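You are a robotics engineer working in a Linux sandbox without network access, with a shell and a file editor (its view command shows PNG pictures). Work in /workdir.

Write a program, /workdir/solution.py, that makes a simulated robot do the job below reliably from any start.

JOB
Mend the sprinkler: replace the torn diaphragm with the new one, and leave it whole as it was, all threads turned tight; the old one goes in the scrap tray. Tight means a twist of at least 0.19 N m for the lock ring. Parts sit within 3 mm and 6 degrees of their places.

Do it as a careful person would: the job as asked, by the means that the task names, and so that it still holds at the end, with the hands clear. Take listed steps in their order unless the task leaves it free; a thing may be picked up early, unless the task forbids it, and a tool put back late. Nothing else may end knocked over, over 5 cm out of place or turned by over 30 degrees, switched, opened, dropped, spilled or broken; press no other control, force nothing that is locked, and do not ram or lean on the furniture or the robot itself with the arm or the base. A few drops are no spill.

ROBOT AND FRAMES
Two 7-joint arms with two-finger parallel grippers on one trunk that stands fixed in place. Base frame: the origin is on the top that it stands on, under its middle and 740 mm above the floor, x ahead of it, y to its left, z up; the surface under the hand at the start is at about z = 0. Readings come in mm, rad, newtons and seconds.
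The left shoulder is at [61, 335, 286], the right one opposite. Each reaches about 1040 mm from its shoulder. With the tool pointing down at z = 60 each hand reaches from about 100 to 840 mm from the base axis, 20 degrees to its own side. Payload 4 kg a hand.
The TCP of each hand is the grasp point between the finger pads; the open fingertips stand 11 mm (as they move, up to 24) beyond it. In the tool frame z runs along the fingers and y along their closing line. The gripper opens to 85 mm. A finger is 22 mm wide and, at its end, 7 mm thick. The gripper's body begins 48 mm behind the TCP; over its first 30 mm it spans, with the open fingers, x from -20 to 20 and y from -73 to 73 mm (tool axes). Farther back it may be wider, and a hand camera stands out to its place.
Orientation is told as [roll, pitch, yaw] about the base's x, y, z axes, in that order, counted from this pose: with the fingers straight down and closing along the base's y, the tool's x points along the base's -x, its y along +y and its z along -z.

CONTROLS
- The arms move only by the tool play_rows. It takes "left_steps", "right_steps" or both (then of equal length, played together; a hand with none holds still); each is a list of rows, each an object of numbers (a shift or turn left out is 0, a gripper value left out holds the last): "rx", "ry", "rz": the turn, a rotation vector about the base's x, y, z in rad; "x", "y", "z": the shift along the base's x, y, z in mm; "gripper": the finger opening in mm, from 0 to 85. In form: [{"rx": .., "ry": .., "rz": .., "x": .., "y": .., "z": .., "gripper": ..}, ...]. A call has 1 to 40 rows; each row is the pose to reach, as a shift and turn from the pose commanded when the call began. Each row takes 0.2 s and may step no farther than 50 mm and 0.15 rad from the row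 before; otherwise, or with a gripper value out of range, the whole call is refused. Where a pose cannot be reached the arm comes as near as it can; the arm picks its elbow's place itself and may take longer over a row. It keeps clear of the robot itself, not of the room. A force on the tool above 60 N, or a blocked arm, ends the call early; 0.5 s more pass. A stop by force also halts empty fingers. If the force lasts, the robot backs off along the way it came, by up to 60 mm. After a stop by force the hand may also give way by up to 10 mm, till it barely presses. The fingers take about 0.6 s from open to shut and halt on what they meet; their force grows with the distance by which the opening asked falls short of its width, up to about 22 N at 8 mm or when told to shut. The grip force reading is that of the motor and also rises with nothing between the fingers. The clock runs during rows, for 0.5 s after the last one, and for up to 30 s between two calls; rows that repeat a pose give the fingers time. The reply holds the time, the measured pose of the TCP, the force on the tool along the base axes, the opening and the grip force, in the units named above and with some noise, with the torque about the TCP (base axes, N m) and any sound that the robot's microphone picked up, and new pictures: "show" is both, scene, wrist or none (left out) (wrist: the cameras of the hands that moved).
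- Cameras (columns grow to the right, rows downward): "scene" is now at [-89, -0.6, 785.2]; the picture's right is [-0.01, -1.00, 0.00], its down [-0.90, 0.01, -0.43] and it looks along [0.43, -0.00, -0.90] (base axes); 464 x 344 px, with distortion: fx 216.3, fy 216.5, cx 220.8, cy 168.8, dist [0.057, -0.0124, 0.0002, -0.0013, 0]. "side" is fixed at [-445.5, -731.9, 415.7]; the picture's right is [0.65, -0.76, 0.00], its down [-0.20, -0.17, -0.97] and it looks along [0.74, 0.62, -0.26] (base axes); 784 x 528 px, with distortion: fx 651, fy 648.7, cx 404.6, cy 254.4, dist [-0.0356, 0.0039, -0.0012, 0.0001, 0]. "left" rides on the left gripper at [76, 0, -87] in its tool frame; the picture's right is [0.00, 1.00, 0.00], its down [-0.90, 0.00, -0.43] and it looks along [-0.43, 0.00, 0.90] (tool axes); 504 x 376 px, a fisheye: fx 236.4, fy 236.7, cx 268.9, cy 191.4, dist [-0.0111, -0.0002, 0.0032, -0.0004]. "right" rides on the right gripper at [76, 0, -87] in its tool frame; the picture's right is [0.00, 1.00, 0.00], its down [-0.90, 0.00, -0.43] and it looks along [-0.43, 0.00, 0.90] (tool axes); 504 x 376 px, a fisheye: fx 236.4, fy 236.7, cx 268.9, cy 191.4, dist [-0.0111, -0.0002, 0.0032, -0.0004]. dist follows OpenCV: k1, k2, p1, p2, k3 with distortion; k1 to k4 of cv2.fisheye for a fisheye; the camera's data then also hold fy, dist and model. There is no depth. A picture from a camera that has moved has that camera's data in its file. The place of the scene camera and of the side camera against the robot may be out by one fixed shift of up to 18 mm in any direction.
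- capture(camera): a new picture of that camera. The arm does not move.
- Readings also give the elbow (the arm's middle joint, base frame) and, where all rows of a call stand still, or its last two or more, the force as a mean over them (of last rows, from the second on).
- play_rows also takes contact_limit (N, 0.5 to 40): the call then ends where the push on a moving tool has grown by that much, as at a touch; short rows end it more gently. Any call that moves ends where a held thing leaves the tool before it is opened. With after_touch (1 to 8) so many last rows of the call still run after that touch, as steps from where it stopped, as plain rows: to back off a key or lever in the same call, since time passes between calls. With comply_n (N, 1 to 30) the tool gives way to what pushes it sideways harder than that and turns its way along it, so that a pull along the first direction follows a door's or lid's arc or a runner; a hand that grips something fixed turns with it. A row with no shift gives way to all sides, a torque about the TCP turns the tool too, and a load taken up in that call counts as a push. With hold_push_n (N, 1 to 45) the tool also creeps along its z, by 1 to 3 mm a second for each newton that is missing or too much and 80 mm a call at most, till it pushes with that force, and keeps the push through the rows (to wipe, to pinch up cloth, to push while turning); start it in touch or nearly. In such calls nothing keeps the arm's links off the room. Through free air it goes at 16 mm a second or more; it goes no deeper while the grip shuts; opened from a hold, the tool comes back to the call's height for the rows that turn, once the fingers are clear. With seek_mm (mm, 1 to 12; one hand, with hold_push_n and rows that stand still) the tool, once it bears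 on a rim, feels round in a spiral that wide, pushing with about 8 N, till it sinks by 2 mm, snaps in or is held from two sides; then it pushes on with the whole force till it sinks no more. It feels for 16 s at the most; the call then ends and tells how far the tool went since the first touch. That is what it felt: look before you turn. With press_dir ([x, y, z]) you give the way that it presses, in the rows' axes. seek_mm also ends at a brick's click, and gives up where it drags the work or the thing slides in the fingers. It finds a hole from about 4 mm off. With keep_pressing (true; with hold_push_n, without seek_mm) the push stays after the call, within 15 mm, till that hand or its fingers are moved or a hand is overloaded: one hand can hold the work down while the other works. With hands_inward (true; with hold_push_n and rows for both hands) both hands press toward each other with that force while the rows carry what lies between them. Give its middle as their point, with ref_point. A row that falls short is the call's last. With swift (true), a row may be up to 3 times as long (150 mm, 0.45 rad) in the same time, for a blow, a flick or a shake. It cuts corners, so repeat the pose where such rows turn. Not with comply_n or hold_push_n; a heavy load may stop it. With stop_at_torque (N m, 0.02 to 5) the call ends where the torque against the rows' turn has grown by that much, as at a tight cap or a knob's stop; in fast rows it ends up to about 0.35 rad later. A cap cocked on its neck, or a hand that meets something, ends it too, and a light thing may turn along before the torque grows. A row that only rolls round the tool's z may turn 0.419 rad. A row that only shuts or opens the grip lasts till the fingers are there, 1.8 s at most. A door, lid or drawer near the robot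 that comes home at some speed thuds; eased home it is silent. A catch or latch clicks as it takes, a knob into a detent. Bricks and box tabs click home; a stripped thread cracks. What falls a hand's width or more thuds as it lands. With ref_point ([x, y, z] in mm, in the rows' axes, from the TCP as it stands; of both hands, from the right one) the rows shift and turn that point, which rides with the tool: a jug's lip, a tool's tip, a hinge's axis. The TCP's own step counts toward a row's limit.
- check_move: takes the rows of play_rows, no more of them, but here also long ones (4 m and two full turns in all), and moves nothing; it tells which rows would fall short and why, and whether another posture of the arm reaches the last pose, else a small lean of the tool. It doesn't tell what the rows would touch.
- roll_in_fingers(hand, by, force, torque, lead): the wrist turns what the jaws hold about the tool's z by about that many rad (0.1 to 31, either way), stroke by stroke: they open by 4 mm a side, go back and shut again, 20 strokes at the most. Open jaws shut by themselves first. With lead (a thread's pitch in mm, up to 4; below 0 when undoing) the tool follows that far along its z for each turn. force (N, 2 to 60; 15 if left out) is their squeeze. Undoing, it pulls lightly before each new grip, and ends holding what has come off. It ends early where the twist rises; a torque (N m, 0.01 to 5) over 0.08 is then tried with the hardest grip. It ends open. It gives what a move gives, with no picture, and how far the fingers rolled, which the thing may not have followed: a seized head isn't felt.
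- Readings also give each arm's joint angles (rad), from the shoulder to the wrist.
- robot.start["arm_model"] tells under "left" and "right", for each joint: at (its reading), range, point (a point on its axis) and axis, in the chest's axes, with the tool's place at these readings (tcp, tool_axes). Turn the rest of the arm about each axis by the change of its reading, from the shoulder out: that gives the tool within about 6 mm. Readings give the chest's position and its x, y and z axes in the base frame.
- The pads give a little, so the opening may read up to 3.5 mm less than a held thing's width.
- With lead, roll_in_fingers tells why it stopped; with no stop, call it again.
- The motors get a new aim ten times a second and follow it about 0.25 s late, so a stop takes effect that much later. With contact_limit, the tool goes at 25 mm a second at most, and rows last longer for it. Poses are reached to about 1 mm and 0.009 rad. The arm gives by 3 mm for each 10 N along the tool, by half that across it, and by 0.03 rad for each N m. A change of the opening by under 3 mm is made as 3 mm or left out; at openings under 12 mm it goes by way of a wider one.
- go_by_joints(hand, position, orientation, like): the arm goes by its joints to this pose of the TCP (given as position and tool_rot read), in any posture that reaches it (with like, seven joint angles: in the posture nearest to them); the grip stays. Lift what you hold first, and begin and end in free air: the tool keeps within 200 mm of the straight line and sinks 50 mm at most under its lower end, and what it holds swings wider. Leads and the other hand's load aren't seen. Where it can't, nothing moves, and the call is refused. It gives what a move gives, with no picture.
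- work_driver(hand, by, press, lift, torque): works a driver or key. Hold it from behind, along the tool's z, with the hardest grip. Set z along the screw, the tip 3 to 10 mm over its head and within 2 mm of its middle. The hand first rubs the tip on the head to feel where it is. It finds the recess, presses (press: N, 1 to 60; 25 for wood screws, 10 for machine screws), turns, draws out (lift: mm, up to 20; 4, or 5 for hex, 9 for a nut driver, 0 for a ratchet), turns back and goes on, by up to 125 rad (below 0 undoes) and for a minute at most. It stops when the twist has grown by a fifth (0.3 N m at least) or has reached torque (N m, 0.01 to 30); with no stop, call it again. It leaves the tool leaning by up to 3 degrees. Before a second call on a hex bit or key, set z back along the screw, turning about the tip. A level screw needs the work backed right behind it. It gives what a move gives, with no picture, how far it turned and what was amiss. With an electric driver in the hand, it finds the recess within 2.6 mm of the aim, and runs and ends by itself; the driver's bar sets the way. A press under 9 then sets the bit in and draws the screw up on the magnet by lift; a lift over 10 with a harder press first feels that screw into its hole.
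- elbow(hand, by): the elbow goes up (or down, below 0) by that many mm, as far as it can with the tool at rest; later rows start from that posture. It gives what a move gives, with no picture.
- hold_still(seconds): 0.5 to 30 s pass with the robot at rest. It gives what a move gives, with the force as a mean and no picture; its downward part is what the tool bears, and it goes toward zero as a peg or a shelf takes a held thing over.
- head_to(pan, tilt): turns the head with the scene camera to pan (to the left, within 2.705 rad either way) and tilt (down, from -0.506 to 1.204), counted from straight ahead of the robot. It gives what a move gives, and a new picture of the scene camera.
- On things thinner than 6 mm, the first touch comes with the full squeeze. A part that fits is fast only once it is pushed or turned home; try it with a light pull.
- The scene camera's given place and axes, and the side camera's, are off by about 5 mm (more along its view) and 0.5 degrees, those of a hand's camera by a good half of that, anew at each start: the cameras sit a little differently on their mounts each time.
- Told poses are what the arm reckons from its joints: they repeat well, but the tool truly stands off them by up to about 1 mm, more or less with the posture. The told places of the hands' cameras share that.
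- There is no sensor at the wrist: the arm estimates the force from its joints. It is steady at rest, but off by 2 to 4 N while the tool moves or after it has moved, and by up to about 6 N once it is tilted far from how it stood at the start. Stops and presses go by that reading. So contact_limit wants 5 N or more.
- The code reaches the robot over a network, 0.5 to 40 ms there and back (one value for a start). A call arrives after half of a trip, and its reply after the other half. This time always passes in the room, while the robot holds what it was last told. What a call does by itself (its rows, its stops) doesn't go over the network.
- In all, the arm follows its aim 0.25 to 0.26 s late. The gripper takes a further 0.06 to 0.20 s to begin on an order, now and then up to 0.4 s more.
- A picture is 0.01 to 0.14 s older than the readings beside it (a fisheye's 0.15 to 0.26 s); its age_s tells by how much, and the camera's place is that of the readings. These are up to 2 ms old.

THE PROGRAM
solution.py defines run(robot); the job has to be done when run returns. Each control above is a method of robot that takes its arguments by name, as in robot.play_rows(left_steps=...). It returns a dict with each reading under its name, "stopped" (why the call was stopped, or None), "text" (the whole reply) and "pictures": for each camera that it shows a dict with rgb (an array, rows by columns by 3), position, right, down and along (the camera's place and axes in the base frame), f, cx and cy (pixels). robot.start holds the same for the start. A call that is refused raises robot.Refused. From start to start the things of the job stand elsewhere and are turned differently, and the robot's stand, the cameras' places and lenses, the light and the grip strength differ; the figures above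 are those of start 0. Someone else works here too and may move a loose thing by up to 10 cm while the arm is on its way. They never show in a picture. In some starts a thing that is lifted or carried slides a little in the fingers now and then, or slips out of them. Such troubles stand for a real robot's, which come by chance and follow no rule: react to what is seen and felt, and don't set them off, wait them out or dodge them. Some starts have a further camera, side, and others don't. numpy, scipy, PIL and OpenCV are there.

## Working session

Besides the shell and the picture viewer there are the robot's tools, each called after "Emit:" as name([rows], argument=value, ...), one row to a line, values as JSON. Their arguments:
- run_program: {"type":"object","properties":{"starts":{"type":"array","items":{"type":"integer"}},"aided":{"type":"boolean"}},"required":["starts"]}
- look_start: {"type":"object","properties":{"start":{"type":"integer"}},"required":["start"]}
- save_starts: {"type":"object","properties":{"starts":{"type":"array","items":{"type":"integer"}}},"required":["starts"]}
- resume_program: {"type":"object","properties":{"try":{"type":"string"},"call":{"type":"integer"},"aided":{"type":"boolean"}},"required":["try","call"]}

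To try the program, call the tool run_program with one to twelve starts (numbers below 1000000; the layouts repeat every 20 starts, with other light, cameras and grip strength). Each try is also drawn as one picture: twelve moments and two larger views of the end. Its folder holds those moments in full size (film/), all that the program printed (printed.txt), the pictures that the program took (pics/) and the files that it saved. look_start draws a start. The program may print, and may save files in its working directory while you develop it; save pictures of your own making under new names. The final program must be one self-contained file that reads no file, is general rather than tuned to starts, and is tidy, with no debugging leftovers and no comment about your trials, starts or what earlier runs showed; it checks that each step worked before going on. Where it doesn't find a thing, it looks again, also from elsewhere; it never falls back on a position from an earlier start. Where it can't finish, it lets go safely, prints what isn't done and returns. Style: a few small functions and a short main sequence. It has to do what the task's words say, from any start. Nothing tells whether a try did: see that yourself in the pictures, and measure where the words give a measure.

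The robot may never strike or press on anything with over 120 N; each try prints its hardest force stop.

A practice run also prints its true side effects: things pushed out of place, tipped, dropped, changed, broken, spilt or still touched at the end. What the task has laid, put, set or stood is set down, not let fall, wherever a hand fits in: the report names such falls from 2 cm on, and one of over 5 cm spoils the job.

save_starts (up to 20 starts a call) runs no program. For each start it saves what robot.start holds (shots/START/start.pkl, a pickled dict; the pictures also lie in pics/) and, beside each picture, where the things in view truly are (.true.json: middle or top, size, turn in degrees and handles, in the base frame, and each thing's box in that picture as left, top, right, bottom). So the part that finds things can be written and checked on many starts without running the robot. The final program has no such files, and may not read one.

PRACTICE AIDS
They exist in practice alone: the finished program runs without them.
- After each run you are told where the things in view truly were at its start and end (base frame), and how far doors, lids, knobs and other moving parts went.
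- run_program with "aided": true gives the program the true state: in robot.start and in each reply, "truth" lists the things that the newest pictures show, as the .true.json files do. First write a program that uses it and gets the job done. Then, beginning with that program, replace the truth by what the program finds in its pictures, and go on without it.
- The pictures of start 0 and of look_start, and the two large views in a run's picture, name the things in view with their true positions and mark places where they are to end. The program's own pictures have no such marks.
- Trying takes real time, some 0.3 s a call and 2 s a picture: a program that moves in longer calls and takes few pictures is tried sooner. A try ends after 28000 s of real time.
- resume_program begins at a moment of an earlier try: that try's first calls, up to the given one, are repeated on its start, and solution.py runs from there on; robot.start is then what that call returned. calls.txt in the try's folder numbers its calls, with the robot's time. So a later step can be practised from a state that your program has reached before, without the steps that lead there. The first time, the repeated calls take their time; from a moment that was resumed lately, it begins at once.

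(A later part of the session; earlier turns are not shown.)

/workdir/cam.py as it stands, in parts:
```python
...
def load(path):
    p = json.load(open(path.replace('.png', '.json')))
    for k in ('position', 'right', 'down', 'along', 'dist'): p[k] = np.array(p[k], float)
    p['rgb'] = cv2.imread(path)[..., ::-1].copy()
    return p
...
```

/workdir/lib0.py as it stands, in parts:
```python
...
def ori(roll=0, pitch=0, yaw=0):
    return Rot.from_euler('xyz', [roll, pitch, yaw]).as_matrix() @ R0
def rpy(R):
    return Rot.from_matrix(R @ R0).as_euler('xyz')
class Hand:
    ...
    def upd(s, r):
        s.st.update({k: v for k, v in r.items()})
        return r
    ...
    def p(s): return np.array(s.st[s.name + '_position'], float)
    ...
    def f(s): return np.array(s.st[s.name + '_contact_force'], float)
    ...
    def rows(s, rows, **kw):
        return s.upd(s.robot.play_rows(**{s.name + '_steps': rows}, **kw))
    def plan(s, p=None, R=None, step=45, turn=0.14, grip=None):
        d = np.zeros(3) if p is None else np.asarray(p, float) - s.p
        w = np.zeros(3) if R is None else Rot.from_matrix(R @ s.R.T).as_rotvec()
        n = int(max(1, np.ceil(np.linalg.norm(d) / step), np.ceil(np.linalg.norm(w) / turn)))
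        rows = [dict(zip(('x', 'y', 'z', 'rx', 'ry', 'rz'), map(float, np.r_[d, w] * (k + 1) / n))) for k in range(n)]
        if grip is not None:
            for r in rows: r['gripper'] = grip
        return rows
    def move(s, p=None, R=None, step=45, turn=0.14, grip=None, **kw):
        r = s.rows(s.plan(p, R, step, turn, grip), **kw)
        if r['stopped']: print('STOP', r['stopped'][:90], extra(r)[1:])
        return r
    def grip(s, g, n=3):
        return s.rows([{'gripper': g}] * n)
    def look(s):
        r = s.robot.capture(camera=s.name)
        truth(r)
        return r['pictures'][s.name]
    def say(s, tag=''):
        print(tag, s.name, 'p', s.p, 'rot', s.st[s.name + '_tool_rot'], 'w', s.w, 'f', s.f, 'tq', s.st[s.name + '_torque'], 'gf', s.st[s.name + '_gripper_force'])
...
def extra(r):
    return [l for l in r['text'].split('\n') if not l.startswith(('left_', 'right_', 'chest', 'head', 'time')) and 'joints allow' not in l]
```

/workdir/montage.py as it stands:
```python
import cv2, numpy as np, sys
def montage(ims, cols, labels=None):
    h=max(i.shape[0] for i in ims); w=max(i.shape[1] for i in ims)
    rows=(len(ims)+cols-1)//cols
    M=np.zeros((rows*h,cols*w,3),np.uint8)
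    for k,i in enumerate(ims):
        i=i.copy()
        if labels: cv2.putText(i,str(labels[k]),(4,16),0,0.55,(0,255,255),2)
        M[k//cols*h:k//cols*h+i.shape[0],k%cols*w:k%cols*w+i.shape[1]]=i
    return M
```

```bash
cd /workdir; head -3 runs/006_start1/printed.txt | cut -c1-1500;  tail -36 runs/006_start1/calls.txt | awk '{printf "%s:%s ",$1,$4}'; python3 -c "
from montage import *
import glob
fs=sorted(glob.glob('runs/006_start1/pics/*right.png'))
print([f[-13:-10] for f in fs])
ims=[cv2.imread(f)[110:290,180:360] for f in fs[-12:]]
ims=[cv2.resize(i,None,fx=2,fy=2,interpolation=cv2.INTER_CUBIC) for i in ims]
cv2.imwrite('v/c.png',montage(ims,4))
"
```

```text
{'stopped': None, 'text': 'every row is in reach', 'every row is in reach': '', 'truth': [{'name': 'diaphragm', 'centre': [171.0, -133.0, 11.0], 'size': [44.0, 44.0, 22.0], 'yaw': -86.0, 'tilt': 0, 'foot_top_z': [0.0, 22.0]}, {'name': 'valve bonnet', 'centre': [260.0, 120.0, 132.0], 'size': [44.0, 44.0, 37.0], 'yaw': -90.0, 'tilt': 0, 'foot_top_z': [113.0, 150.0]}, {'name': 'lock ring', 'centre': [260.0, -100.0, 10.0], 'size': [60.0, 60.0, 20.0], 'yaw': 31.0, 'tilt': 0, 'foot_top_z': [0.0, 20.0]}, {'name': 'torn diaphragm', 'centre': [260.0, 119.0, 69.0], 'size': [44.0, 44.0, 22.0], 'yaw': -90.0, 'tilt': 0, 'foot_top_z': [58.0, 80.0]}, {'name': 'valve scrap', 'top': [385.0, -80.0, 4.0], 'size': [124.0, 94.0], 'yaw': -90.0}, {'name': 'scrap tray', 'centre': [385.0, -80.0, 11.0], 'size': [130.0, 100.0, 22.0], 'yaw': -90.0, 'tilt': 0, 'foot_top_z': [0.0, 22.0]}, {'name': 'leaflet', 'centre': [604.0, 216.0, 133.0], 'size': [420.0, 193.0, 265.0], 'yaw': -87.0, 'tilt': 0, 'foot_top_z': [0.0, 265.0]}], 'pictures': {}}
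STOP stopped in row 5 (right hand): the force on the tool changed by as much as was asked; the  []
bonnet down right p [379.9 110.2  36.7] rot [0.005, 0.0, 0.002] w 36.1 f [-0.5 -0.4  1.4] tq [0.06, -0.12, 0.13] gf 33.0
39:capture 40:check_move 41:play_rows 42:play_rows 43:play_rows 44:play_rows 45:play_rows 46:capture 47:play_rows 48:play_rows 49:play_rows 50:capture 51:play_rows 52:capture 53:play_rows 54:capture 55:play_rows 56:capture 57:play_rows 58:capture 59:play_rows 60:capture 61:play_rows 62:play_rows 63:play_rows 64:capture 65:play_rows 66:capture 67:play_rows 68:play_rows 69:capture 70:play_rows 71:capture 72:play_rows 73:capture 74:play_rows ['053', '061', '065', '067', '069', '072', '074', '076', '080', '082', '086', '088', '090']
```

View /workdir/v/c.png

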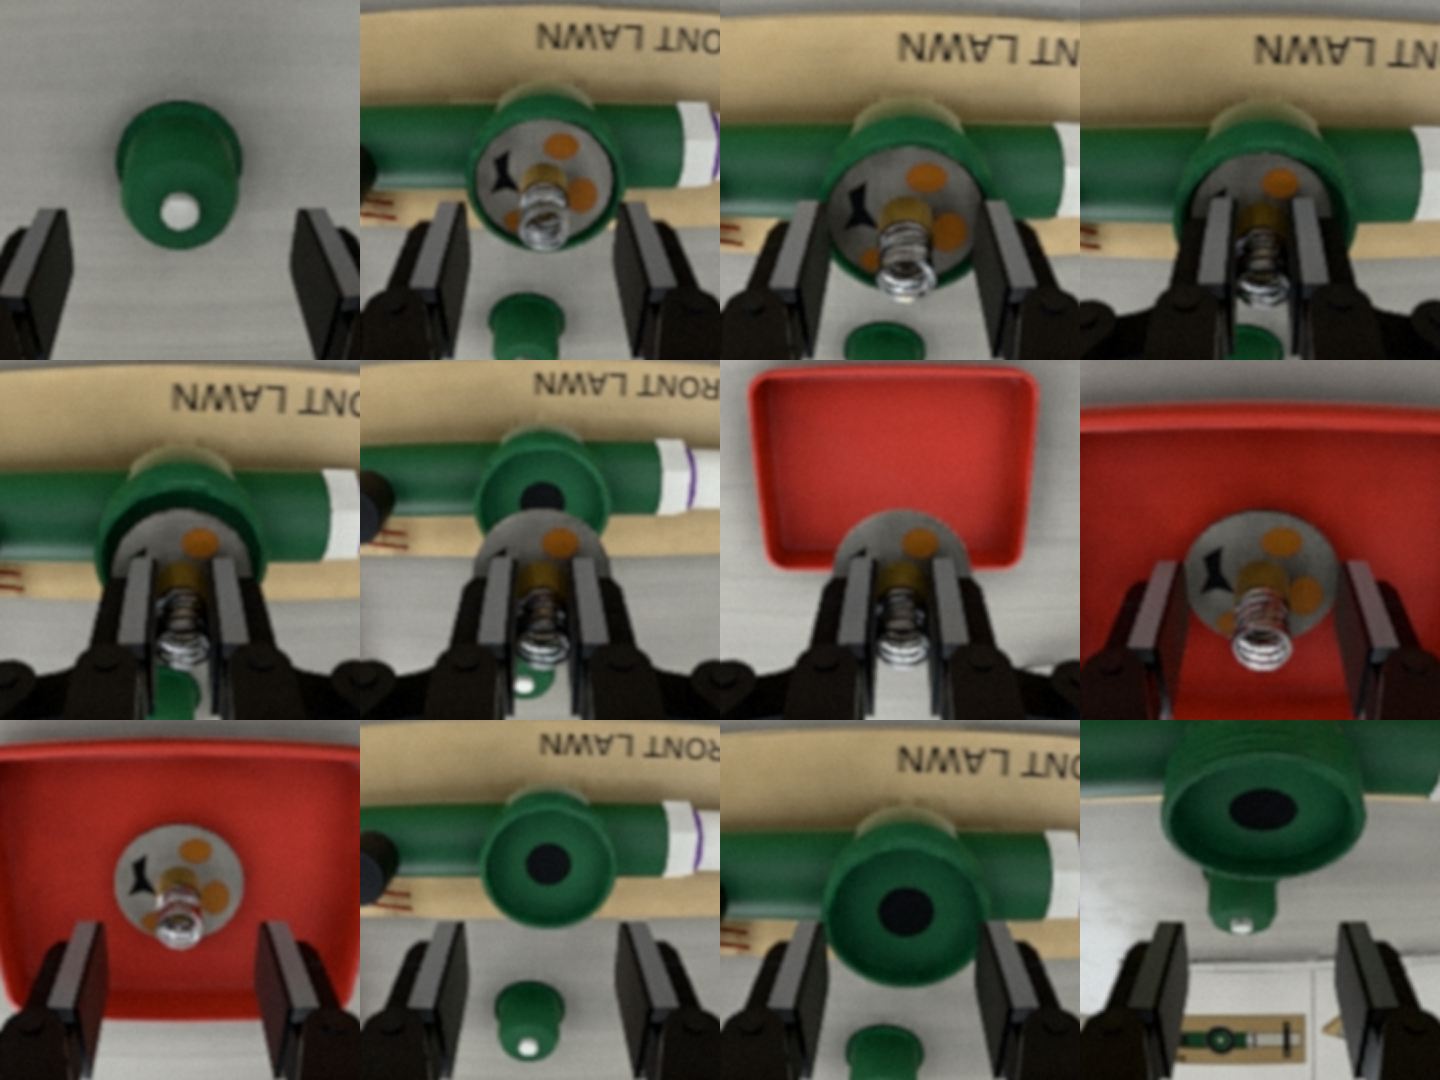

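```bash
cd /workdir; cat > e6.py <<'E'
def settle(H, p, R):
    H.move(p, R); H.move(p, R)
def probe(H, c, ztop, zlow, offs, tag):
    for dx, dy in offs:
        settle(H, [c[0] + dx, c[1] + dy, ztop], ori())
        p0 = H.p
        r = H.rows(H.plan([c[0] + dx, c[1] + dy, zlow], step=2), contact_limit=6)
        print(tag, 'off', (dx, dy), 'from', p0, 'to', H.p, 'f', H.f, extra(r)[1:]); 
        H.look()
        if (dx, dy) != (0, 0): H.move(H.p + [0, 0, ztop - H.p[2]], step=4)
def run(robot):
    st = dict(robot.start)
    L, H = Hand(robot, 'left', st), Hand(robot, 'right', st)
    H.move([330, -250, 200], ori())
    L.move([300, 200, 330], ori())
    L.move([171, -133, 200], ori(), grip=40)
    L.move([171, -133, 60], ori()); L.look()
    settle(L, [171, -133, 29], ori()); L.grip(0); L.say('new')
    L.move([171, -133, 140], ori()); L.look()
    L.move([260, 120, 140], ori()); L.look()
    probe(L, (260, 120), 103, 80, [(4, 0), (3, 0), (2, 0), (0, 3), (0, 2), (0, 0)], 'dia')
    L.grip(30); L.move([260, 120, 140], ori()); L.look()
    L.move([300, 300, 200], ori())
    H.move([386, -80, 140], ori(), grip=40)
    settle(H, [386, -80, 46], ori()); H.grip(0); H.say('spring'); H.look()
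    H.move([386, -80, 70], step=4); H.look()
    H.move([386, -80, 140], ori())
    H.move([260, 120, 140], ori()); H.look()
    probe(H, (260, 120), 112, 92, [(4, 0), (3, 0), (2, 0), (0, 3), (0, 2), (0, 0)], 'spr')
    H.grip(30); H.move([260, 120, 140], ori()); H.look()
E
cat lib0.py e6.py > solution.py
```

```text
(no output)
```

Emit:
resume_program(try="006_start1", call=74, aided=true)

```text
start 1: the program ran to its end; ended at 275 s after 87 calls; force stops 0; side effects: none; picture: runs/007_start1/film.png
truly, at the start (base frame, mm): diaphragm middle [171.0, -133.0, 11.0], turned -86.0 degrees; valve bonnet middle [260.0, 120.0, 80.0], turned -90.0 degrees; lock ring middle [260.0, 120.0, 60.0], turned -90.0 degrees; valve scrap top [385.0, -80.0, 4.0], turned -90.0 degrees; leaflet middle [604.0, 216.0, 133.0], turned -87.0 degrees; scrap tray middle [385.0, -80.0, 11.0], turned -90.0 degrees
truly, at the end (base frame, mm): diaphragm middle [171.0, -133.0, 11.0], turned -86.0 degrees; valve spring middle [259.0, 122.0, 66.0], turned -89.0 degrees; valve bonnet middle [380.0, 110.0, 19.0], turned -90.0 degrees; lock ring middle [260.0, -100.0, 10.0], turned 31.0 degrees; torn diaphragm middle [386.0, -80.0, 15.0], turned -90.0 degrees; valve scrap top [385.0, -80.0, 4.0], turned -90.0 degrees; scrap tray middle [385.0, -80.0, 11.0], turned -90.0 degrees; leaflet middle [604.0, 216.0, 133.0], turned -87.0 degrees
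110, 19] y-90 t0; lock ring [260, -100, 10] y31 t0; torn diaphragm [386, -80, 15] y-90 t0
spring right p [386.4 -80.   46.3] rot [0.006, 0.006, -0.007] w 14.1 f [-0.4 -0.7  1.3] tq [0.23, -0.14, 0.12] gf 32.5
      T: diaphragm [171, -133, 11] y-86 t0; spring [386, -80, 27] y-90 t0; bonnet [380, 110, 19] y-90 t0; lock ring [260, -100, 10] y31 t0; torn diaphragm [386, -80, 15] y-90 t0
      T: diaphragm [171, -133, 11] y-86 t0; spring [385, -80, 51] y-90 t0; bonnet [380, 110, 19] y-90 t0; lock ring [260, -100, 10] y31 t0; torn diaphragm [386, -80, 15] y-90 t0
      T: diaphragm [171, -133, 11] y-86 t0; spring [260, 120, 121] y-89 t0; bonnet [380, 110, 19] y-90 t0; lock ring [260, -100, 10] y31 t0; torn diaphragm [386, -80, 15] y-90 t0
spr off (4, 0) from [264.5 119.3 111.4] to [263.6 121.1  92.2] f [ 0.8 -0.9  0.8] []
      T: diaphragm [171, -133, 11] y-86 t0; spring [263, 121, 73] y-89 t0; bonnet [380, 110, 19] y-90 t0; lock ring [260, -100, 10] y31 t0; torn diaphragm [386, -80, 15] y-90 t0
spr off (3, 0) from [262.8 119.7 111.7] to [262.7 119.6  91.9] f [-0.4 -0.7  1.3] []
      T: diaphragm [171, -133, 11] y-86 t0; spring [262, 119, 73] y-89 t0; bonnet [380, 110, 19] y-90 t0; lock ring [260, -100, 10] y31 t0; torn diaphragm [386, -80, 15] y-90 t0
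spr off (2, 0) from [261.9 119.9 112.6] to [262.1 119.4  91.1] f [-0.3  1.1  1.4] []
      T: diaphragm [171, -133, 11] y-86 t0; spring [262, 119, 72] y-89 t1; bonnet [380, 110, 19] y-90 t0; lock ring [260, -100, 10] y31 t0; torn diaphragm [386, -80, 15] y-90 t0
spr off (0, 3) from [259.8 123.  113. ] to [260.1 122.6  91.7] f [-0.7 -0.3  1. ] []
      T: diaphragm [171, -133, 11] y-86 t0; spring [260, 123, 72] y-89 t1; bonnet [380, 110, 19] y-90 t0; lock ring [260, -100, 10] y31 t0; torn diaphragm [386, -80, 15] y-90 t0
spr off (0, 2) from [259.8 121.7 112.1] to [260.5 122.3  91.9] f [ 0.4 -0.4  0.7] []
      T: diaphragm [171, -133, 11] y-86 t0; spring [260, 122, 73] y-89 t0; bonnet [380, 110, 19] y-90 t0; lock ring [260, -100, 10] y31 t0; torn diaphragm [386, -80, 15] y-90 t0
spr off (0, 0) from [260.7 119.6 111.7] to [259.9 120.4  92.5] f [-1.4  0.4  1.9] []
      T: diaphragm [171, -133, 11] y-86 t0; spring [259, 120, 73] y-89 t0; bonnet [380, 110, 19] y-90 t0; lock ring [260, -100, 10] y31 t0; torn diaphragm [386, -80, 15] y-90 t0
      T: diaphragm [171, -133, 11] y-86 t0; spring [259, 122, 66] y-89 t0; bonnet [380, 110, 19] y-90 t0; lock ring [260, -100, 10] y31 t0; torn diaphragm [386, -80, 15] y-90 t0
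```

```bash
cd /workdir; head -22 runs/007_start1/printed.txt | cut -c1-130 | sed 's/; spring.*//';  head -100 runs/007_start1/calls.txt | tail -27 | awk '{printf "%s:%s ",$1,$4}'; python3 -c "
from montage import *
import glob
fs=sorted(glob.glob('runs/007_start1/pics/*left.png'))
print([f[-12:-9] for f in fs])
ims=[cv2.imread(f) for f in fs[:3]]
cv2.imwrite('v/c.png',montage(ims,3))
"
```

```text
      T: diaphragm [171, -133, 11] y-86 t0
new left p [246.3  59.6 275.1] rot [0.003, -0.002, 0.0] w 0.0 f [ 2.1  1.2 -0.3] tq [-0.16, 0.37, -0.09] gf 27.2
      T: diaphragm [171, -133, 11] y-86 t0
      T: diaphragm [171, -133, 11] y-86 t0
dia off (4, 0) from [264.2 120.1 103.4] to [264.  119.6  82.1] f [1.4 1.4 1.8] []
      T: diaphragm [171, -133, 11] y-86 t0
dia off (3, 0) from [263.3 119.6 103.2] to [262.5 119.6  81.9] f [1.5 0.  1.6] []
      T: diaphragm [171, -133, 11] y-86 t0
dia off (2, 0) from [261.9 120.2 102.9] to [261.8 119.7  81.8] f [0.  0.1 1.1] []
      T: diaphragm [171, -133, 11] y-86 t0
dia off (0, 3) from [260.2 123.3 102.8] to [259.6 123.   81.9] f [0.2 0.9 1.4] []
      T: diaphragm [171, -133, 11] y-86 t0
dia off (0, 2) from [259.4 121.2 102.9] to [259.8 122.3  82. ] f [1.  2.3 3. ] []
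      T: diaphragm [171, -133, 11] y-86 t0
dia off (0, 0) from [261.  120.1 102.8] to [259.8 120.2  81.9] f [1.7 0.9 0.9] []
      T: diaphragm [171, -133, 11] y-86 t0
      T: diaphragm [171, -133, 11] y-86 t0
spring right p [386.4 -80.   46.3] rot [0.006, 0.006, -0.007] w 14.1 f [-0.4 -0.7  1.3] tq [0.23, -0.14, 0.12] gf 32.5
      T: diaphragm [171, -133, 11] y-86 t0
      T: diaphragm [171, -133, 11] y-86 t0
      T: diaphragm [171, -133, 11] y-86 t0
spr off (4, 0) from [264.5 119.3 111.4] to [263.6 121.1  92.2] f [ 0.8 -0.9  0.8] []
74:play_rows 75:play_rows 76:play_rows 77:play_rows 78:play_rows 79:capture 80:play_rows 81:play_rows 82:play_rows 83:play_rows 84:capture 85:play_rows 86:capture 87:play_rows 88:play_rows 89:play_rows 90:capture 91:play_rows 92:play_rows 93:play_rows 94:play_rows 95:capture 96:play_rows 97:play_rows 98:play_rows 99:play_rows 100:capture ['099', '104', '106', '111', '116', '122', '127', '133', '138', '141']
```

View /workdir/v/c.png

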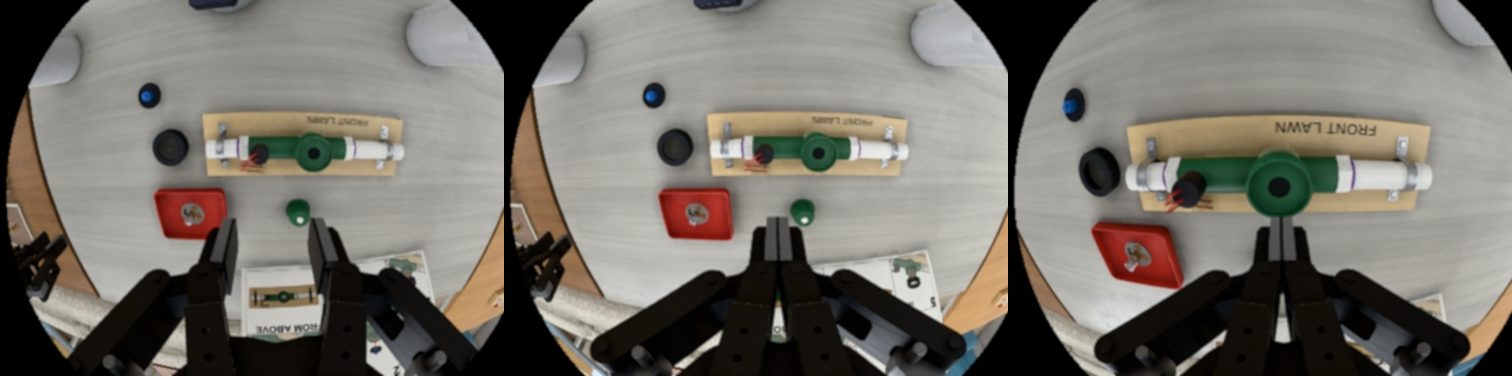

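```bash
cd /workdir; python3 - <<'E'
s=open('lib0.py').read()
s=s.replace("        if r['stopped']: print(","        if extra(r) and not r['stopped']: print('NOTE', s.name, p, extra(r))\n        if r['stopped']: print(")
open('lib0.py','w').write(s)
s=open('e6.py').read()
s=s.replace("""    L.move([171, -133, 200], ori(), grip=40)
""","""    print(robot.check_move(left_steps=[L.plan([171, -133, 200])[-1]])['text'])
    H.move([300, -650, 330], ori())
    print(robot.check_move(left_steps=[L.plan([171, -133, 200])[-1]])['text'])
    L.move([171, -133, 200], ori(), grip=40)
""")
s=s.replace("L.move([300, 300, 200], ori())","L.move([300, 300, 330], ori()); L.move([300, 650, 330], ori()); H.move([386, -200, 330], ori())")
open('e6.py','w').write(s)
E
cat lib0.py e6.py > solution.py
```

```text
(no output)
```

Emit:
resume_program(try="006_start1", call=74, aided=true)

```text
start 1: the program ran to its end; ended at 283 s after 92 calls; force stops 0; side effects: none; picture: runs/008_start1/film.png
truly, at the start (base frame, mm): diaphragm middle [171.0, -133.0, 11.0], turned -86.0 degrees; valve bonnet middle [260.0, 120.0, 80.0], turned -90.0 degrees; lock ring middle [260.0, 120.0, 60.0], turned -90.0 degrees; valve scrap top [385.0, -80.0, 4.0], turned -90.0 degrees; leaflet middle [604.0, 216.0, 133.0], turned -87.0 degrees; scrap tray middle [385.0, -80.0, 11.0], turned -90.0 degrees
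truly, at the end (base frame, mm): diaphragm middle [171.0, -133.0, 11.0], turned -86.0 degrees; valve spring middle [261.0, 118.0, 66.0], turned -95.0 degrees; valve bonnet middle [380.0, 110.0, 19.0], turned -90.0 degrees; lock ring middle [260.0, -100.0, 10.0], turned 31.0 degrees; torn diaphragm middle [386.0, -80.0, 15.0], turned -90.0 degrees; valve scrap top [385.0, -80.0, 4.0], turned -90.0 degrees; scrap tray middle [385.0, -80.0, 11.0], turned -90.0 degrees; leaflet middle [604.0, 216.0, 133.0], turned -87.0 degrees
8, -810, 24] y-90 t0; long divider [331, -810, 24] y-90 t0; glazed lid [470, -810, 14] y-90 t0
spring right p [386.  -79.7  46.1] rot [0.005, 0.0, 0.0] w 14.1 f [-0.3 -0.6  0.5] tq [0.02, -0.2, -0.07] gf 33.1
      T: diaphragm [171, -133, 11] y-86 t0; spring [386, -80, 27] y-90 t0; bonnet [380, 110, 19] y-90 t0; lock ring [260, -100, 10] y31 t0; torn diaphragm [386, -80, 15] y-90 t0
      T: diaphragm [171, -133, 11] y-86 t0; spring [386, -80, 51] y-90 t0; bonnet [380, 110, 19] y-90 t0; lock ring [260, -100, 10] y31 t0; torn diaphragm [386, -80, 15] y-90 t0
      T: diaphragm [171, -133, 11] y-86 t0; spring [260, 120, 121] y-90 t0; bonnet [380, 110, 19] y-90 t0; lock ring [260, -100, 10] y31 t0; torn diaphragm [386, -80, 15] y-90 t0
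spr off (4, 0) from [264.8 119.4 112.2] to [264.4 120.4  91.2] f [-1.  -0.8  1.1] []
      T: diaphragm [171, -133, 11] y-86 t0; spring [264, 120, 72] y-90 t1; bonnet [380, 110, 19] y-90 t0; lock ring [260, -100, 10] y31 t0; torn diaphragm [386, -80, 15] y-90 t0
spr off (3, 0) from [263.4 119.5 111.9] to [262.5 119.7  92.1] f [-0.1 -0.8  1.9] []
      T: diaphragm [171, -133, 11] y-86 t0; spring [262, 120, 73] y-90 t0; bonnet [380, 110, 19] y-90 t0; lock ring [260, -100, 10] y31 t0; torn diaphragm [386, -80, 15] y-90 t0
spr off (2, 0) from [262.8 120.2 112. ] to [261.7 119.7  91.7] f [-0.4 -0.8  0.5] []
      T: diaphragm [171, -133, 11] y-86 t0; spring [261, 120, 73] y-90 t0; bonnet [380, 110, 19] y-90 t0; lock ring [260, -100, 10] y31 t0; torn diaphragm [386, -80, 15] y-90 t0
spr off (0, 3) from [260.  122.8 112.9] to [259.  123.5  92. ] f [ 0.7 -0.2  2.6] []
      T: diaphragm [171, -133, 11] y-86 t0; spring [259, 123, 73] y-90 t1; bonnet [380, 110, 19] y-90 t0; lock ring [260, -100, 10] y31 t0; torn diaphragm [386, -80, 15] y-90 t0
spr off (0, 2) from [260.2 122.5 112. ] to [260.  122.1  92.5] f [-0.3 -0.3  1.4] []
      T: diaphragm [171, -133, 11] y-86 t0; spring [260, 122, 74] y-90 t0; bonnet [380, 110, 19] y-90 t0; lock ring [260, -100, 10] y31 t0; torn diaphragm [386, -80, 15] y-90 t0
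spr off (0, 0) from [260.7 120.  112. ] to [259.8 119.7  90.9] f [-0.7 -0.1 -0.3] []
      T: diaphragm [171, -133, 11] y-86 t0; spring [260, 119, 72] y-90 t0; bonnet [380, 110, 19] y-90 t0; lock ring [260, -100, 10] y31 t0; torn diaphragm [386, -80, 15] y-90 t0
      T: diaphragm [171, -133, 11] y-86 t0; spring [261, 118, 66] y-95 t0; bonnet [380, 110, 19] y-90 t0; lock ring [260, -100, 10] y31 t0; torn diaphragm [386, -80, 15] y-90 t0
```

```bash
cd /workdir; cat runs/008_start1/printed.txt | cut -c1-330 | sed 's/; bonnet.*//' | head -60; tail -1 runs/008_start1/calls.txt
```

```text
left hand would fall short: row 1 (row 1: the arm would meet the robot's body; short by 225.0 mm and 0.0 rad; another posture of the arm reaches the last pose)
left hand would fall short: row 1 (row 1: the arm would meet the robot's body; short by 221.0 mm and 0.0 rad; another posture of the arm reaches the last pose)
NOTE left [171, -133, 200] ["left hand out of reach, approached as far as the arm can: row 4 (row 4: the arm would meet the robot's body; short by 9.0 mm and 0.0 rad)"]
NOTE left [171, -133, 60] ["left hand out of reach, approached as far as the arm can: row 1 (row 1: the arm would meet the robot's body; short by 43.0 mm and 0.0 rad)"]
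      T: diaphragm [171, -133, 11] y-86 t0; spring [386, -80, 27] y-90 t0
NOTE left [171, -133, 29] ["left hand out of reach, approached as far as the arm can: row 1 (row 1: the arm would meet the robot's body; short by 40.0 mm and 0.0 rad)"]
NOTE left [171, -133, 29] ["left hand out of reach, approached as far as the arm can: row 1 (row 1: the arm would meet the robot's body; short by 40.0 mm and 0.0 rad)"]
new left p [245.4  59.9 275.6] rot [0.004, -0.002, 0.0] w 0.0 f [1.2 2.7 0.1] tq [-0.38, 0.24, -0.05] gf 26.8
NOTE left [171, -133, 140] ["left hand out of reach, approached as far as the arm can: row 1 (row 1: the arm would meet the robot's body; short by 41.0 mm and 0.0 rad)"]
      T: diaphragm [171, -133, 11] y-86 t0; spring [386, -80, 27] y-90 t0
      T: diaphragm [171, -133, 11] y-86 t0; spring [386, -80, 27] y-90 t0
dia off (4, 0) from [264.2 119.2 103.2] to [264.3 120.3  81.9] f [0.5 0.9 0.7] []
      T: diaphragm [171, -133, 11] y-86 t0; spring [386, -80, 27] y-90 t0
dia off (3, 0) from [262.8 120.6 102.9] to [263.  120.3  82. ] f [1.4 0.2 2.6] []
      T: diaphragm [171, -133, 11] y-86 t0; spring [386, -80, 27] y-90 t0
dia off (2, 0) from [261.7 120.7 102.8] to [262.3 120.   81.7] f [-0.2  2.4  1.1] []
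      T: diaphragm [171, -133, 11] y-86 t0; spring [386, -80, 27] y-90 t0
dia off (0, 3) from [260.5 122.9 102.5] to [260.4 123.   81.7] f [-0.2  0.7  0.4] []
      T: diaphragm [171, -133, 11] y-86 t0; spring [386, -80, 27] y-90 t0
dia off (0, 2) from [260.3 121.7 103.3] to [259.3 122.7  82. ] f [0.8 0.7 2. ] []
      T: diaphragm [171, -133, 11] y-86 t0; spring [386, -80, 27] y-90 t0
dia off (0, 0) from [260.  119.  102.8] to [260.4 120.3  81.9] f [1.7 0.8 0.4] []
      T: diaphragm [171, -133, 11] y-86 t0; spring [386, -80, 27] y-90 t0
      T: diaphragm [171, -133, 11] y-86 t0; spring [386, -80, 27] y-90 t0
spring right p [386.  -79.7  46.1] rot [0.005, 0.0, 0.0] w 14.1 f [-0.3 -0.6  0.5] tq [0.02, -0.2, -0.07] gf 33.1
      T: diaphragm [171, -133, 11] y-86 t0; spring [386, -80, 27] y-90 t0
      T: diaphragm [171, -133, 11] y-86 t0; spring [386, -80, 51] y-90 t0
      T: diaphragm [171, -133, 11] y-86 t0; spring [260, 120, 121] y-90 t0
spr off (4, 0) from [264.8 119.4 112.2] to [264.4 120.4  91.2] f [-1.  -0.8  1.1] []
      T: diaphragm [171, -133, 11] y-86 t0; spring [264, 120, 72] y-90 t1
spr off (3, 0) from [263.4 119.5 111.9] to [262.5 119.7  92.1] f [-0.1 -0.8  1.9] []
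      T: diaphragm [171, -133, 11] y-86 t0; spring [262, 120, 73] y-90 t0
spr off (2, 0) from [262.8 120.2 112. ] to [261.7 119.7  91.7] f [-0.4 -0.8  0.5] []
      T: diaphragm [171, -133, 11] y-86 t0; spring [261, 120, 73] y-90 t0
spr off (0, 3) from [260.  122.8 112.9] to [259.  123.5  92. ] f [ 0.7 -0.2  2.6] []
      T: diaphragm [171, -133, 11] y-86 t0; spring [259, 123, 73] y-90 t1
spr off (0, 2) from [260.2 122.5 112. ] to [260.  122.1  92.5] f [-0.3 -0.3  1.4] []
      T: diaphragm [171, -133, 11] y-86 t0; spring [260, 122, 74] y-90 t0
spr off (0, 0) from [260.7 120.  112. ] to [259.8 119.7  90.9] f [-0.7 -0.1 -0.3] []
      T: diaphragm [171, -133, 11] y-86 t0; spring [260, 119, 72] y-90 t0
      T: diaphragm [171, -133, 11] y-86 t0; spring [261, 118, 66] y-95 t0
166 282.6 s capture
```

```bash
cd /workdir; ls runs/008_start1/film; python3 -c "
from montage import *
import glob
fs=sorted(glob.glob('runs/008_start1/film/*'))
ims=[cv2.imread(f) for f in fs[:12]]
print([i.shape for i in ims])
cv2.imwrite('v/c.png',montage([ims[k] for k in (0,1,2)],3))
"
```

```text
00_170s.png
01_181s.png
02_191s.png
03_202s.png
04_213s.png
05_226s.png
06_226s.png
07_238s.png
08_252s.png
09_266s.png
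10_280s.png
11_283s.png
[(400, 640, 3), (400, 640, 3), (400, 640, 3), (400, 640, 3), (400, 640, 3), (400, 640, 3), (400, 640, 3), (400, 640, 3), (400, 640, 3), (400, 640, 3), (400, 640, 3), (400, 640, 3)]
```

View /workdir/v/c.png

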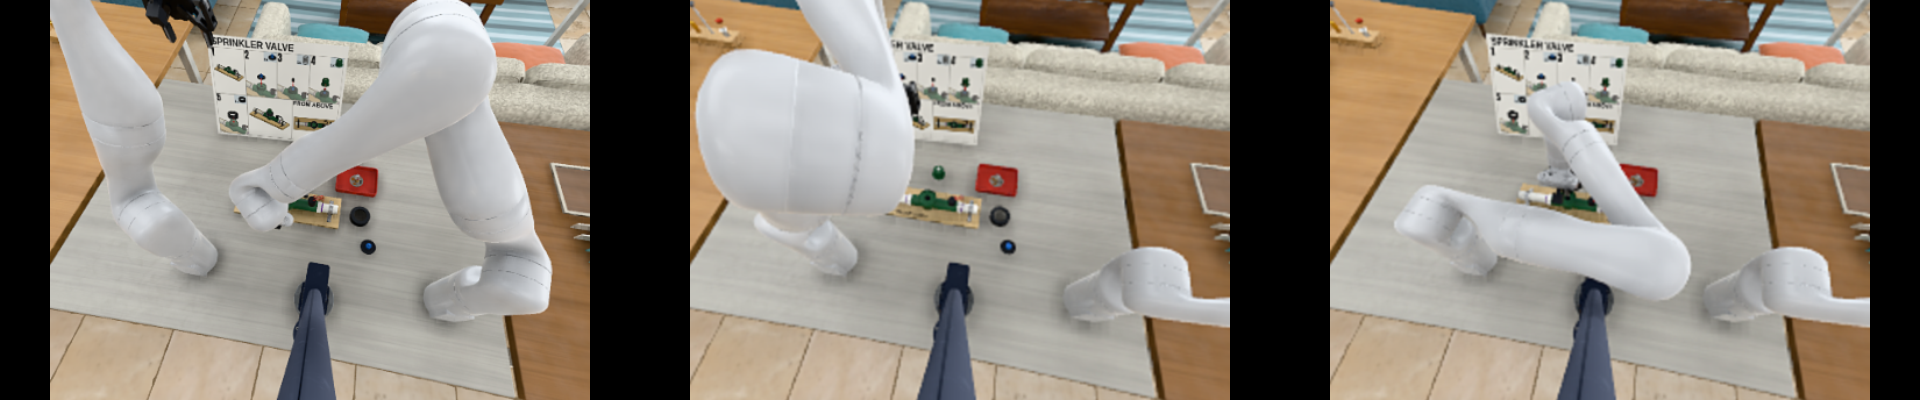

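```bash
cd /workdir; cat >> lib0.py <<'E'
def fk(m, q, chest=np.array([0, 0, 285.7])):
    R, t, axes, pts = np.eye(3), np.zeros(3), [], []
    for a, p, dq in zip(np.array(m['axis']), np.array(m['point']), q - np.array(m['at'])):
        axes.append(R @ a); pts.append(R @ p + t + chest)
        Ri = Rot.from_rotvec(a / np.linalg.norm(a) * dq).as_matrix()
        R, t = R @ Ri, t + R @ (p - Ri @ p)
    return R @ np.array(m['tcp']) + t + chest, R @ np.array(m['tool_axes']).T, np.array(axes), np.array(pts)
def ik(m, p, R, q3=-0.4):
    p = np.asarray(p, float)
    sh = np.array(m['point'][0]); sg = np.sign(m['axis'][0][2])
    q = np.array([sg * np.arctan2(p[1] - sh[1], p[0] - sh[0]), 0.6, q3, 1.7, 0.0, 0.85, 0.0])
    pp, RR, ax, pts = fk(m, q)
    q[6] = Rot.from_matrix(R @ RR.T).as_rotvec() @ ax[6]
    free = [0, 1, 3, 4, 5, 6]
    for _ in range(60):
        pp, RR, ax, pts = fk(m, q)
        e = np.r_[(p - pp) / 300, Rot.from_matrix(R @ RR.T).as_rotvec()]
        if np.abs(e).max() < 1e-4: break
        J = np.vstack([np.cross(ax, pp - pts).T / 300, ax.T])[:, free]
        dq = np.linalg.solve(J.T @ J + 1e-4 * np.eye(6), J.T @ e)
        q[free] += dq * min(1, 0.4 / np.abs(dq).max())
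    q = (q + np.pi) % (2 * np.pi) - np.pi
    return q, np.abs(e).max()
def goj(H, p, R, q3=-0.4):
    q, e = ik(H.model, p, R, q3)
    r = H.upd(H.robot.go_by_joints(hand=H.name, position=[float(v) for v in p], orientation=[float(v) for v in rpy(R)], like=[float(v) for v in q]))
    print('goj', H.name, np.round(p), 'err', np.round(H.p - p, 1), 'dq', np.round(H.q - q, 2), 'q', H.q, 't', r['time'], extra(r))
    return r
E
python3 - <<'E'
from lib0 import *
np.set_printoptions(precision=2,suppress=True,linewidth=150)
s=pickle.load(open('shots/1/start.pkl','rb'))
for h in ('left','right'):
    m=s['arm_model'][h]
    for p in ([110,-30,72],[110,20,72],[160,120,72],[260,120,72],[420,40,72],[-5,-208,29],[171,-133,29],[385,-80,30],[311,225,29]):
        for q3 in (0,-0.4):
            q,e=ik(m,p,ori(0,0,0),q3); print(h,p,q,round(e,4),fk(m,q)[3][3])
m=s['arm_model']['right']
print(fk(m,np.array([0.618,0.955,-1.009,1.599,0.89,1.134,2.916]))[0], [260.5,120.9,87.])
E
```

```text
left [110, -30, 72] [1.43 0.51 0.   2.1  0.   0.53 1.71] 0.0 [ 94.29 127.67 653.15]
left [110, -30, 72] [ 1.14  0.55 -0.4   2.09  0.39  0.57  1.33] 0.0 [157.38 134.35 645.4 ]
left [110, 20, 72] [1.41 0.44 0.   2.26 0.   0.44 1.73] 0.0 [ 94.75 153.12 666.01]
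left [110, 20, 72] [ 1.1   0.48 -0.4   2.25  0.4   0.48  1.32] 0.0 [152.59 160.45 659.64]
left [160, 120, 72] [1.12 0.34 0.   2.5  0.   0.3  2.02] 0.0 [126.15 205.49 682.25]
left [160, 120, 72] [ 0.8   0.38 -0.4   2.49  0.46  0.33  1.53] 0.0 [170.28 224.5  677.94]
left [260, 120, 72] [0.81 0.41 0.   2.33 0.   0.4  2.34] 0.0001 [180.54 212.38 671.41]
left [260, 120, 72] [ 0.5   0.45 -0.4   2.32  0.41  0.43  1.9 ] 0.0 [221.99 249.23 665.68]
left [420, 40, 72] [0.68 0.66 0.   1.77 0.   0.71 2.47] 0.0 [263.64 173.83 619.28]
left [420, 40, 72] [ 0.41  0.7  -0.4   1.76  0.38  0.76  2.14] 0.0 [309.13 226.84 608.87]
left [-5, -208, 29] [ 1.69  0.86  0.    1.49 -0.    0.79  1.45] 0.0 [ 27.84  12.59 560.21]
left [-5, -208, 29] [ 1.46  0.91 -0.4   1.48  0.43  0.84  1.13] 0.0 [101.17   2.39 546.72]
left [171, -133, 29] [1.33 0.76 0.   1.75 0.   0.64 1.81] 0.0 [133.44  50.16 591.37]
left [171, -133, 29] [ 1.08  0.81 -0.4   1.74  0.46  0.69  1.42] 0.0 [207.95  66.56 578.73]
left [385, -80, 30] [0.9  0.83 0.   1.57 0.   0.75 2.24] 0.0 [257.31  91.02 570.47]
left [385, -80, 30] [ 0.66  0.88 -0.4   1.56  0.43  0.8   1.9 ] 0.0 [316.9  136.5  557.19]
left [311, 225, 29] [0.39 0.54 0.   2.42 0.   0.18 2.75] 0.0 [260.54 253.1  647.65]
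left [311, 225, 29] [ 0.09  0.58 -0.4   2.41  0.87  0.28  1.87] 0.0 [288.32 315.07 638.96]
right [110, -30, 72] [1.4  0.43 0.   2.29 0.   0.42 1.74] 0.0001 [  94.81 -158.1   668.25]
right [110, -30, 72] [ 1.09  0.47 -0.4   2.28  0.41  0.46  1.32] 0.0 [ 151.49 -165.58  662.15]
right [110, 20, 72] [1.43 0.5  0.   2.14 0.   0.51 1.72] 0.0 [  94.29 -132.78  655.88]
right [110, 20, 72] [ 1.13  0.54 -0.4   2.12  0.39  0.55  1.32] 0.0 [ 156.43 -139.59  648.42]
right [160, 120, 72] [1.35 0.65 0.   1.78 0.   0.71 1.79] 0.0 [121.4  -81.53 619.76]
right [160, 120, 72] [ 1.09  0.7  -0.4   1.77  0.38  0.75  1.46] 0.0 [189.99 -94.55 609.4 ]
right [260, 120, 72] [1.15 0.7  0.   1.66 0.   0.77 1.99] 0.0 [176.23 -83.35 606.25]
right [260, 120, 72] [ 0.9   0.75 -0.4   1.65  0.37  0.82  1.68] 0.0 [ 241.46 -109.95  595.16]
right [420, 40, 72] [0.8  0.75 0.   1.57 0.   0.82 2.35] 0.0001 [ 263.33 -129.69  594.95]
right [420, 40, 72] [ 0.56  0.79 -0.4   1.56  0.37  0.87  2.05] 0.0 [ 315.24 -177.15  583.36]
right [-5, -208, 29] [ 2.05  0.57  0.    2.86 -0.   -0.29  1.09] 0.0 [ -40.04 -126.36  640.14]
right [-5, -208, 29] [ 1.8   0.61 -0.4   2.85  2.45  0.36 -1.47] 0.0 [ 10.78 -95.53 631.7 ]
right [171, -133, 29] [1.05 0.51 0.   2.57 0.   0.06 2.09] 0.0 [ 167.11 -153.18  652.26]
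right [171, -133, 29] [ 0.75  0.56 -0.4   2.55  1.27  0.22  0.78] 0.0001 [ 224.81 -183.48  644.15]
right [385, -80, 30] [0.65 0.67 0.   1.98 0.   0.5  2.49] 0.0 [ 270.29 -176.    616.1 ]
right [385, -80, 30] [ 0.38  0.72 -0.4   1.97  0.51  0.56  2.02] 0.0 [ 317.3  -234.66  604.79]
right [311, 225, 29] [1.14 0.99 0.   1.19 0.   0.96 2.  ] 0.0 [210.13 -12.75 517.88]
right [311, 225, 29] [ 0.96  1.03 -0.4   1.18  0.41  1.01  1.74] 0.0 [271.34 -39.14 504.43]
[260.36 121.06  86.41] [260.5, 120.9, 87.0]
```

```bash
cd /workdir; cat > e7.py <<'E'
def run(robot):
    st = dict(robot.start)
    L, H = Hand(robot, 'left', st), Hand(robot, 'right', st)
    import pickle
    am = robot.start.get('arm_model'); print('model in resumed start', am is not None)
    am = am or pickle.load(open('/workdir/shots/1/start.pkl', 'rb'))['arm_model']
    L.model, H.model = am['left'], am['right']
    H.move([260, 120, 200])
    goj(H, [330, -600, 330], ori(0, 0, 0.5))
    goj(L, [260, 120, 300], ori())
    goj(L, [171, -133, 150], ori())
    cmd = np.array([171, -133, 150.0])
    def step(d, n=1, hold=0, **kw):
        nonlocal cmd
        d = np.array(d, float)
        rows = [dict(zip('xyz', map(float, d * (k + 1) / n))) for k in range(n)]
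        r = L.rows(rows + [rows[-1]] * hold, **kw); cmd = cmd + d
        print('step', d, n, hold, 'err', np.round(L.p - cmd, 1), st['left_tool_rot'], 't', r['time'])
    for k in range(3): step([0, 0, 0])
    for k in range(2):
        r = L.upd(robot.hold_still(seconds=1)); print('hold', np.round(L.p - cmd, 1))
    for k in range(3):
        step([0, 0, -30]); step([0, 0, 0]); step([0, 0, 30], 1, 3)
    for k in range(3):
        step([0, 0, -30], 6); step([0, 0, 30], 6)
    for k in range(4): step([0.5, 0, 0])
    for k in range(4): step([0, 0.2, 0])
    for k in range(4): step([0, 0, -2])
    goj(L, [171, -133, 150], ori())
    goj(L, [171, -133, 150], ori())
E
cat lib0.py e7.py > solution.py
```

```text
(no output)
```

Emit:
resume_program(try="006_start1", call=74, aided=true)

```text
start 1: the program ran to its end; ended at 235 s after 38 calls; force stops 0; side effects: none; picture: runs/009_start1/film.png
truly, at the start (base frame, mm): diaphragm middle [171.0, -133.0, 11.0], turned -86.0 degrees; valve bonnet middle [260.0, 120.0, 80.0], turned -90.0 degrees; lock ring middle [260.0, 120.0, 60.0], turned -90.0 degrees; valve scrap top [385.0, -80.0, 4.0], turned -90.0 degrees; leaflet middle [604.0, 216.0, 133.0], turned -87.0 degrees; scrap tray middle [385.0, -80.0, 11.0], turned -90.0 degrees
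truly, at the end (base frame, mm): diaphragm middle [171.0, -133.0, 11.0], turned -86.0 degrees; valve spring middle [386.0, -80.0, 27.0], turned -90.0 degrees; valve bonnet middle [380.0, 110.0, 19.0], turned -90.0 degrees; lock ring middle [260.0, -100.0, 10.0], turned 31.0 degrees; torn diaphragm middle [386.0, -80.0, 15.0], turned -90.0 degrees; valve scrap top [385.0, -80.0, 4.0], turned -90.0 degrees; scrap tray middle [385.0, -80.0, 11.0], turned -90.0 degrees; long divider middle [331.0, -810.0, 24.0], turned -90.0 degrees; long divider middle [298.0, -810.0, 24.0], turned -90.0 degrees; short divider middle [265.0, -810.0, 24.0], turned -90.0 degrees; short divider middle [232.0, -810.0, 24.0], turned -90.0 degrees; slotted block middle [265.0, -810.0, 9.0], turned -90.0 degrees; name plate middle [199.0, -810.0, 25.0], turned -90.0 degrees; glazed lid middle [470.0, -810.0, 14.0], turned -90.0 degrees
.002, -0.004] t 202.5
step [0. 0. 0.] 1 0 err [ 0.3  0.  -0.3] [0.002, -0.002, -0.004] t 203.3
hold [ 0.3  0.  -0.3]
hold [ 0.3  0.  -0.3]
step [  0.   0. -30.] 1 0 err [ 0.1 -0.2  0. ] [0.002, -0.002, -0.005] t 207.0
step [0. 0. 0.] 1 0 err [0.1 0.1 0.1] [0.002, -0.002, -0.004] t 207.7
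step [ 0.  0. 30.] 1 3 err [0.1 0.1 0.4] [0.002, -0.002, -0.004] t 209.0
step [  0.   0. -30.] 1 0 err [ 0.2  0.4 -0.1] [0.002, -0.002, -0.005] t 209.7
step [0. 0. 0.] 1 0 err [ 0.2  0.3 -0.1] [0.002, -0.002, -0.004] t 210.4
step [ 0.  0. 30.] 1 3 err [ 0.1  0.  -0.2] [0.002, -0.002, -0.004] t 211.8
step [  0.   0. -30.] 1 0 err [-0.5  0.4 -0.1] [0.002, -0.002, -0.004] t 212.5
step [0. 0. 0.] 1 0 err [-0.2  0.4  0.2] [0.002, -0.002, -0.004] t 213.2
step [ 0.  0. 30.] 1 3 err [-0.1  0.2  0. ] [0.002, -0.002, -0.004] t 214.5
step [  0.   0. -30.] 6 0 err [-0.1  0.1  0.2] [0.002, -0.002, -0.004] t 216.2
step [ 0.  0. 30.] 6 0 err [ 0.  -0.2  0. ] [0.002, -0.002, -0.004] t 217.9
step [  0.   0. -30.] 6 0 err [ 0.  -0.1 -0.4] [0.002, -0.002, -0.004] t 219.6
step [ 0.  0. 30.] 6 0 err [-0.2  0.1  0.1] [0.0, -0.002, -0.004] t 221.3
step [  0.   0. -30.] 6 0 err [-0.2  0.3  0. ] [0.002, -0.002, -0.004] t 223.1
step [ 0.  0. 30.] 6 0 err [-0.2  0.4  0.3] [0.0, -0.002, -0.004] t 224.8
step [0.5 0.  0. ] 1 0 err [0.2 0.6 0.4] [0.002, -0.002, -0.004] t 225.5
step [0.5 0.  0. ] 1 0 err [-0.4  0.6  0.3] [0.002, -0.002, -0.004] t 226.2
step [0.5 0.  0. ] 1 0 err [ 0.4 -0.5  0.3] [0.002, -0.002, -0.004] t 226.9
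step [0.5 0.  0. ] 1 0 err [-0.2 -0.5  0.2] [0.002, -0.002, -0.004] t 227.6
step [0.  0.2 0. ] 1 0 err [-0.2 -0.8  0.2] [0.002, -0.002, -0.004] t 228.3
step [0.  0.2 0. ] 1 0 err [-0.3  0.3  0.1] [0.002, -0.002, -0.004] t 229.1
step [0.  0.2 0. ] 1 0 err [-0.3  0.1  0.1] [0.002, -0.002, -0.004] t 229.8
step [0.  0.2 0. ] 1 0 err [-0.3 -0.1  0.1] [0.002, -0.002, -0.004] t 230.5
step [ 0.  0. -2.] 1 0 err [-0.2 -0.1  0.1] [0.002, -0.002, -0.004] t 231.2
step [ 0.  0. -2.] 1 0 err [-0.2 -0.1 -0.2] [0.002, -0.002, -0.004] t 231.9
step [ 0.  0. -2.] 1 0 err [-0.4 -0.2 -0.2] [0.002, -0.002, -0.004] t 232.6
step [ 0.  0. -2.] 1 0 err [-0.3 -0.1 -0.3] [0.002, -0.002, -0.004] t 233.3
goj left [ 171 -133  150] err [ 0.2  0.  -0.7] dq [-0.02  0.01 -0.04 -0.    0.03  0.01 -0.02] q [ 1.054  0.602 -0.435  1.63   0.295  0.976  1.557] t 234.1 []
goj left [ 171 -133  150] err [0.2 0.  0.3] dq [-0.02  0.01 -0.04 -0.    0.03  0.01 -0.02] q [ 1.054  0.6   -0.436  1.628  0.293  0.977  1.557] t 234.8 []
```

```bash
cd /workdir; cat runs/009_start1/printed.txt | cut -c1-230 | head -16; tail -1 runs/009_start1/calls.txt
```

```text
model in resumed start True
goj right [ 330 -600  330] err [ 0.4 -0.2  0.1] dq [ 0.08 -0.01  0.09 -0.   -0.02  0.    0.02] q [-1.037  0.194 -0.305  1.578  0.059  1.381 -1.916] t 183.0 []
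goj left [260 120 300] err [ 0.2  0.  -0.5] dq [ 0.22 -0.    0.21  0.01  0.   -0.   -0.01] q [ 6.160e-01 -1.600e-02 -1.850e-01  1.901e+00 -2.000e-03  1.257e+00
  2.339e+00] t 198.2 []
goj left [ 171 -133  150] err [-0.2 -0.2 -0.6] dq [-0.    0.   -0.01 -0.    0.01  0.   -0.  ] q [ 1.072  0.599 -0.408  1.63   0.278  0.974  1.571] t 201.1 []
step [0. 0. 0.] 1 0 err [ 0.3  0.1 -0.1] [0.002, -0.002, -0.004] t 201.8
step [0. 0. 0.] 1 0 err [ 0.3  0.  -0.2] [0.002, -0.002, -0.004] t 202.5
step [0. 0. 0.] 1 0 err [ 0.3  0.  -0.3] [0.002, -0.002, -0.004] t 203.3
hold [ 0.3  0.  -0.3]
hold [ 0.3  0.  -0.3]
step [  0.   0. -30.] 1 0 err [ 0.1 -0.2  0. ] [0.002, -0.002, -0.005] t 207.0
step [0. 0. 0.] 1 0 err [0.1 0.1 0.1] [0.002, -0.002, -0.004] t 207.7
step [ 0.  0. 30.] 1 3 err [0.1 0.1 0.4] [0.002, -0.002, -0.004] t 209.0
step [  0.   0. -30.] 1 0 err [ 0.2  0.4 -0.1] [0.002, -0.002, -0.005] t 209.7
step [0. 0. 0.] 1 0 err [ 0.2  0.3 -0.1] [0.002, -0.002, -0.004] t 210.4
step [ 0.  0. 30.] 1 3 err [ 0.1  0.  -0.2] [0.002, -0.002, -0.004] t 211.8
112 234.8 s go_by_joints
```

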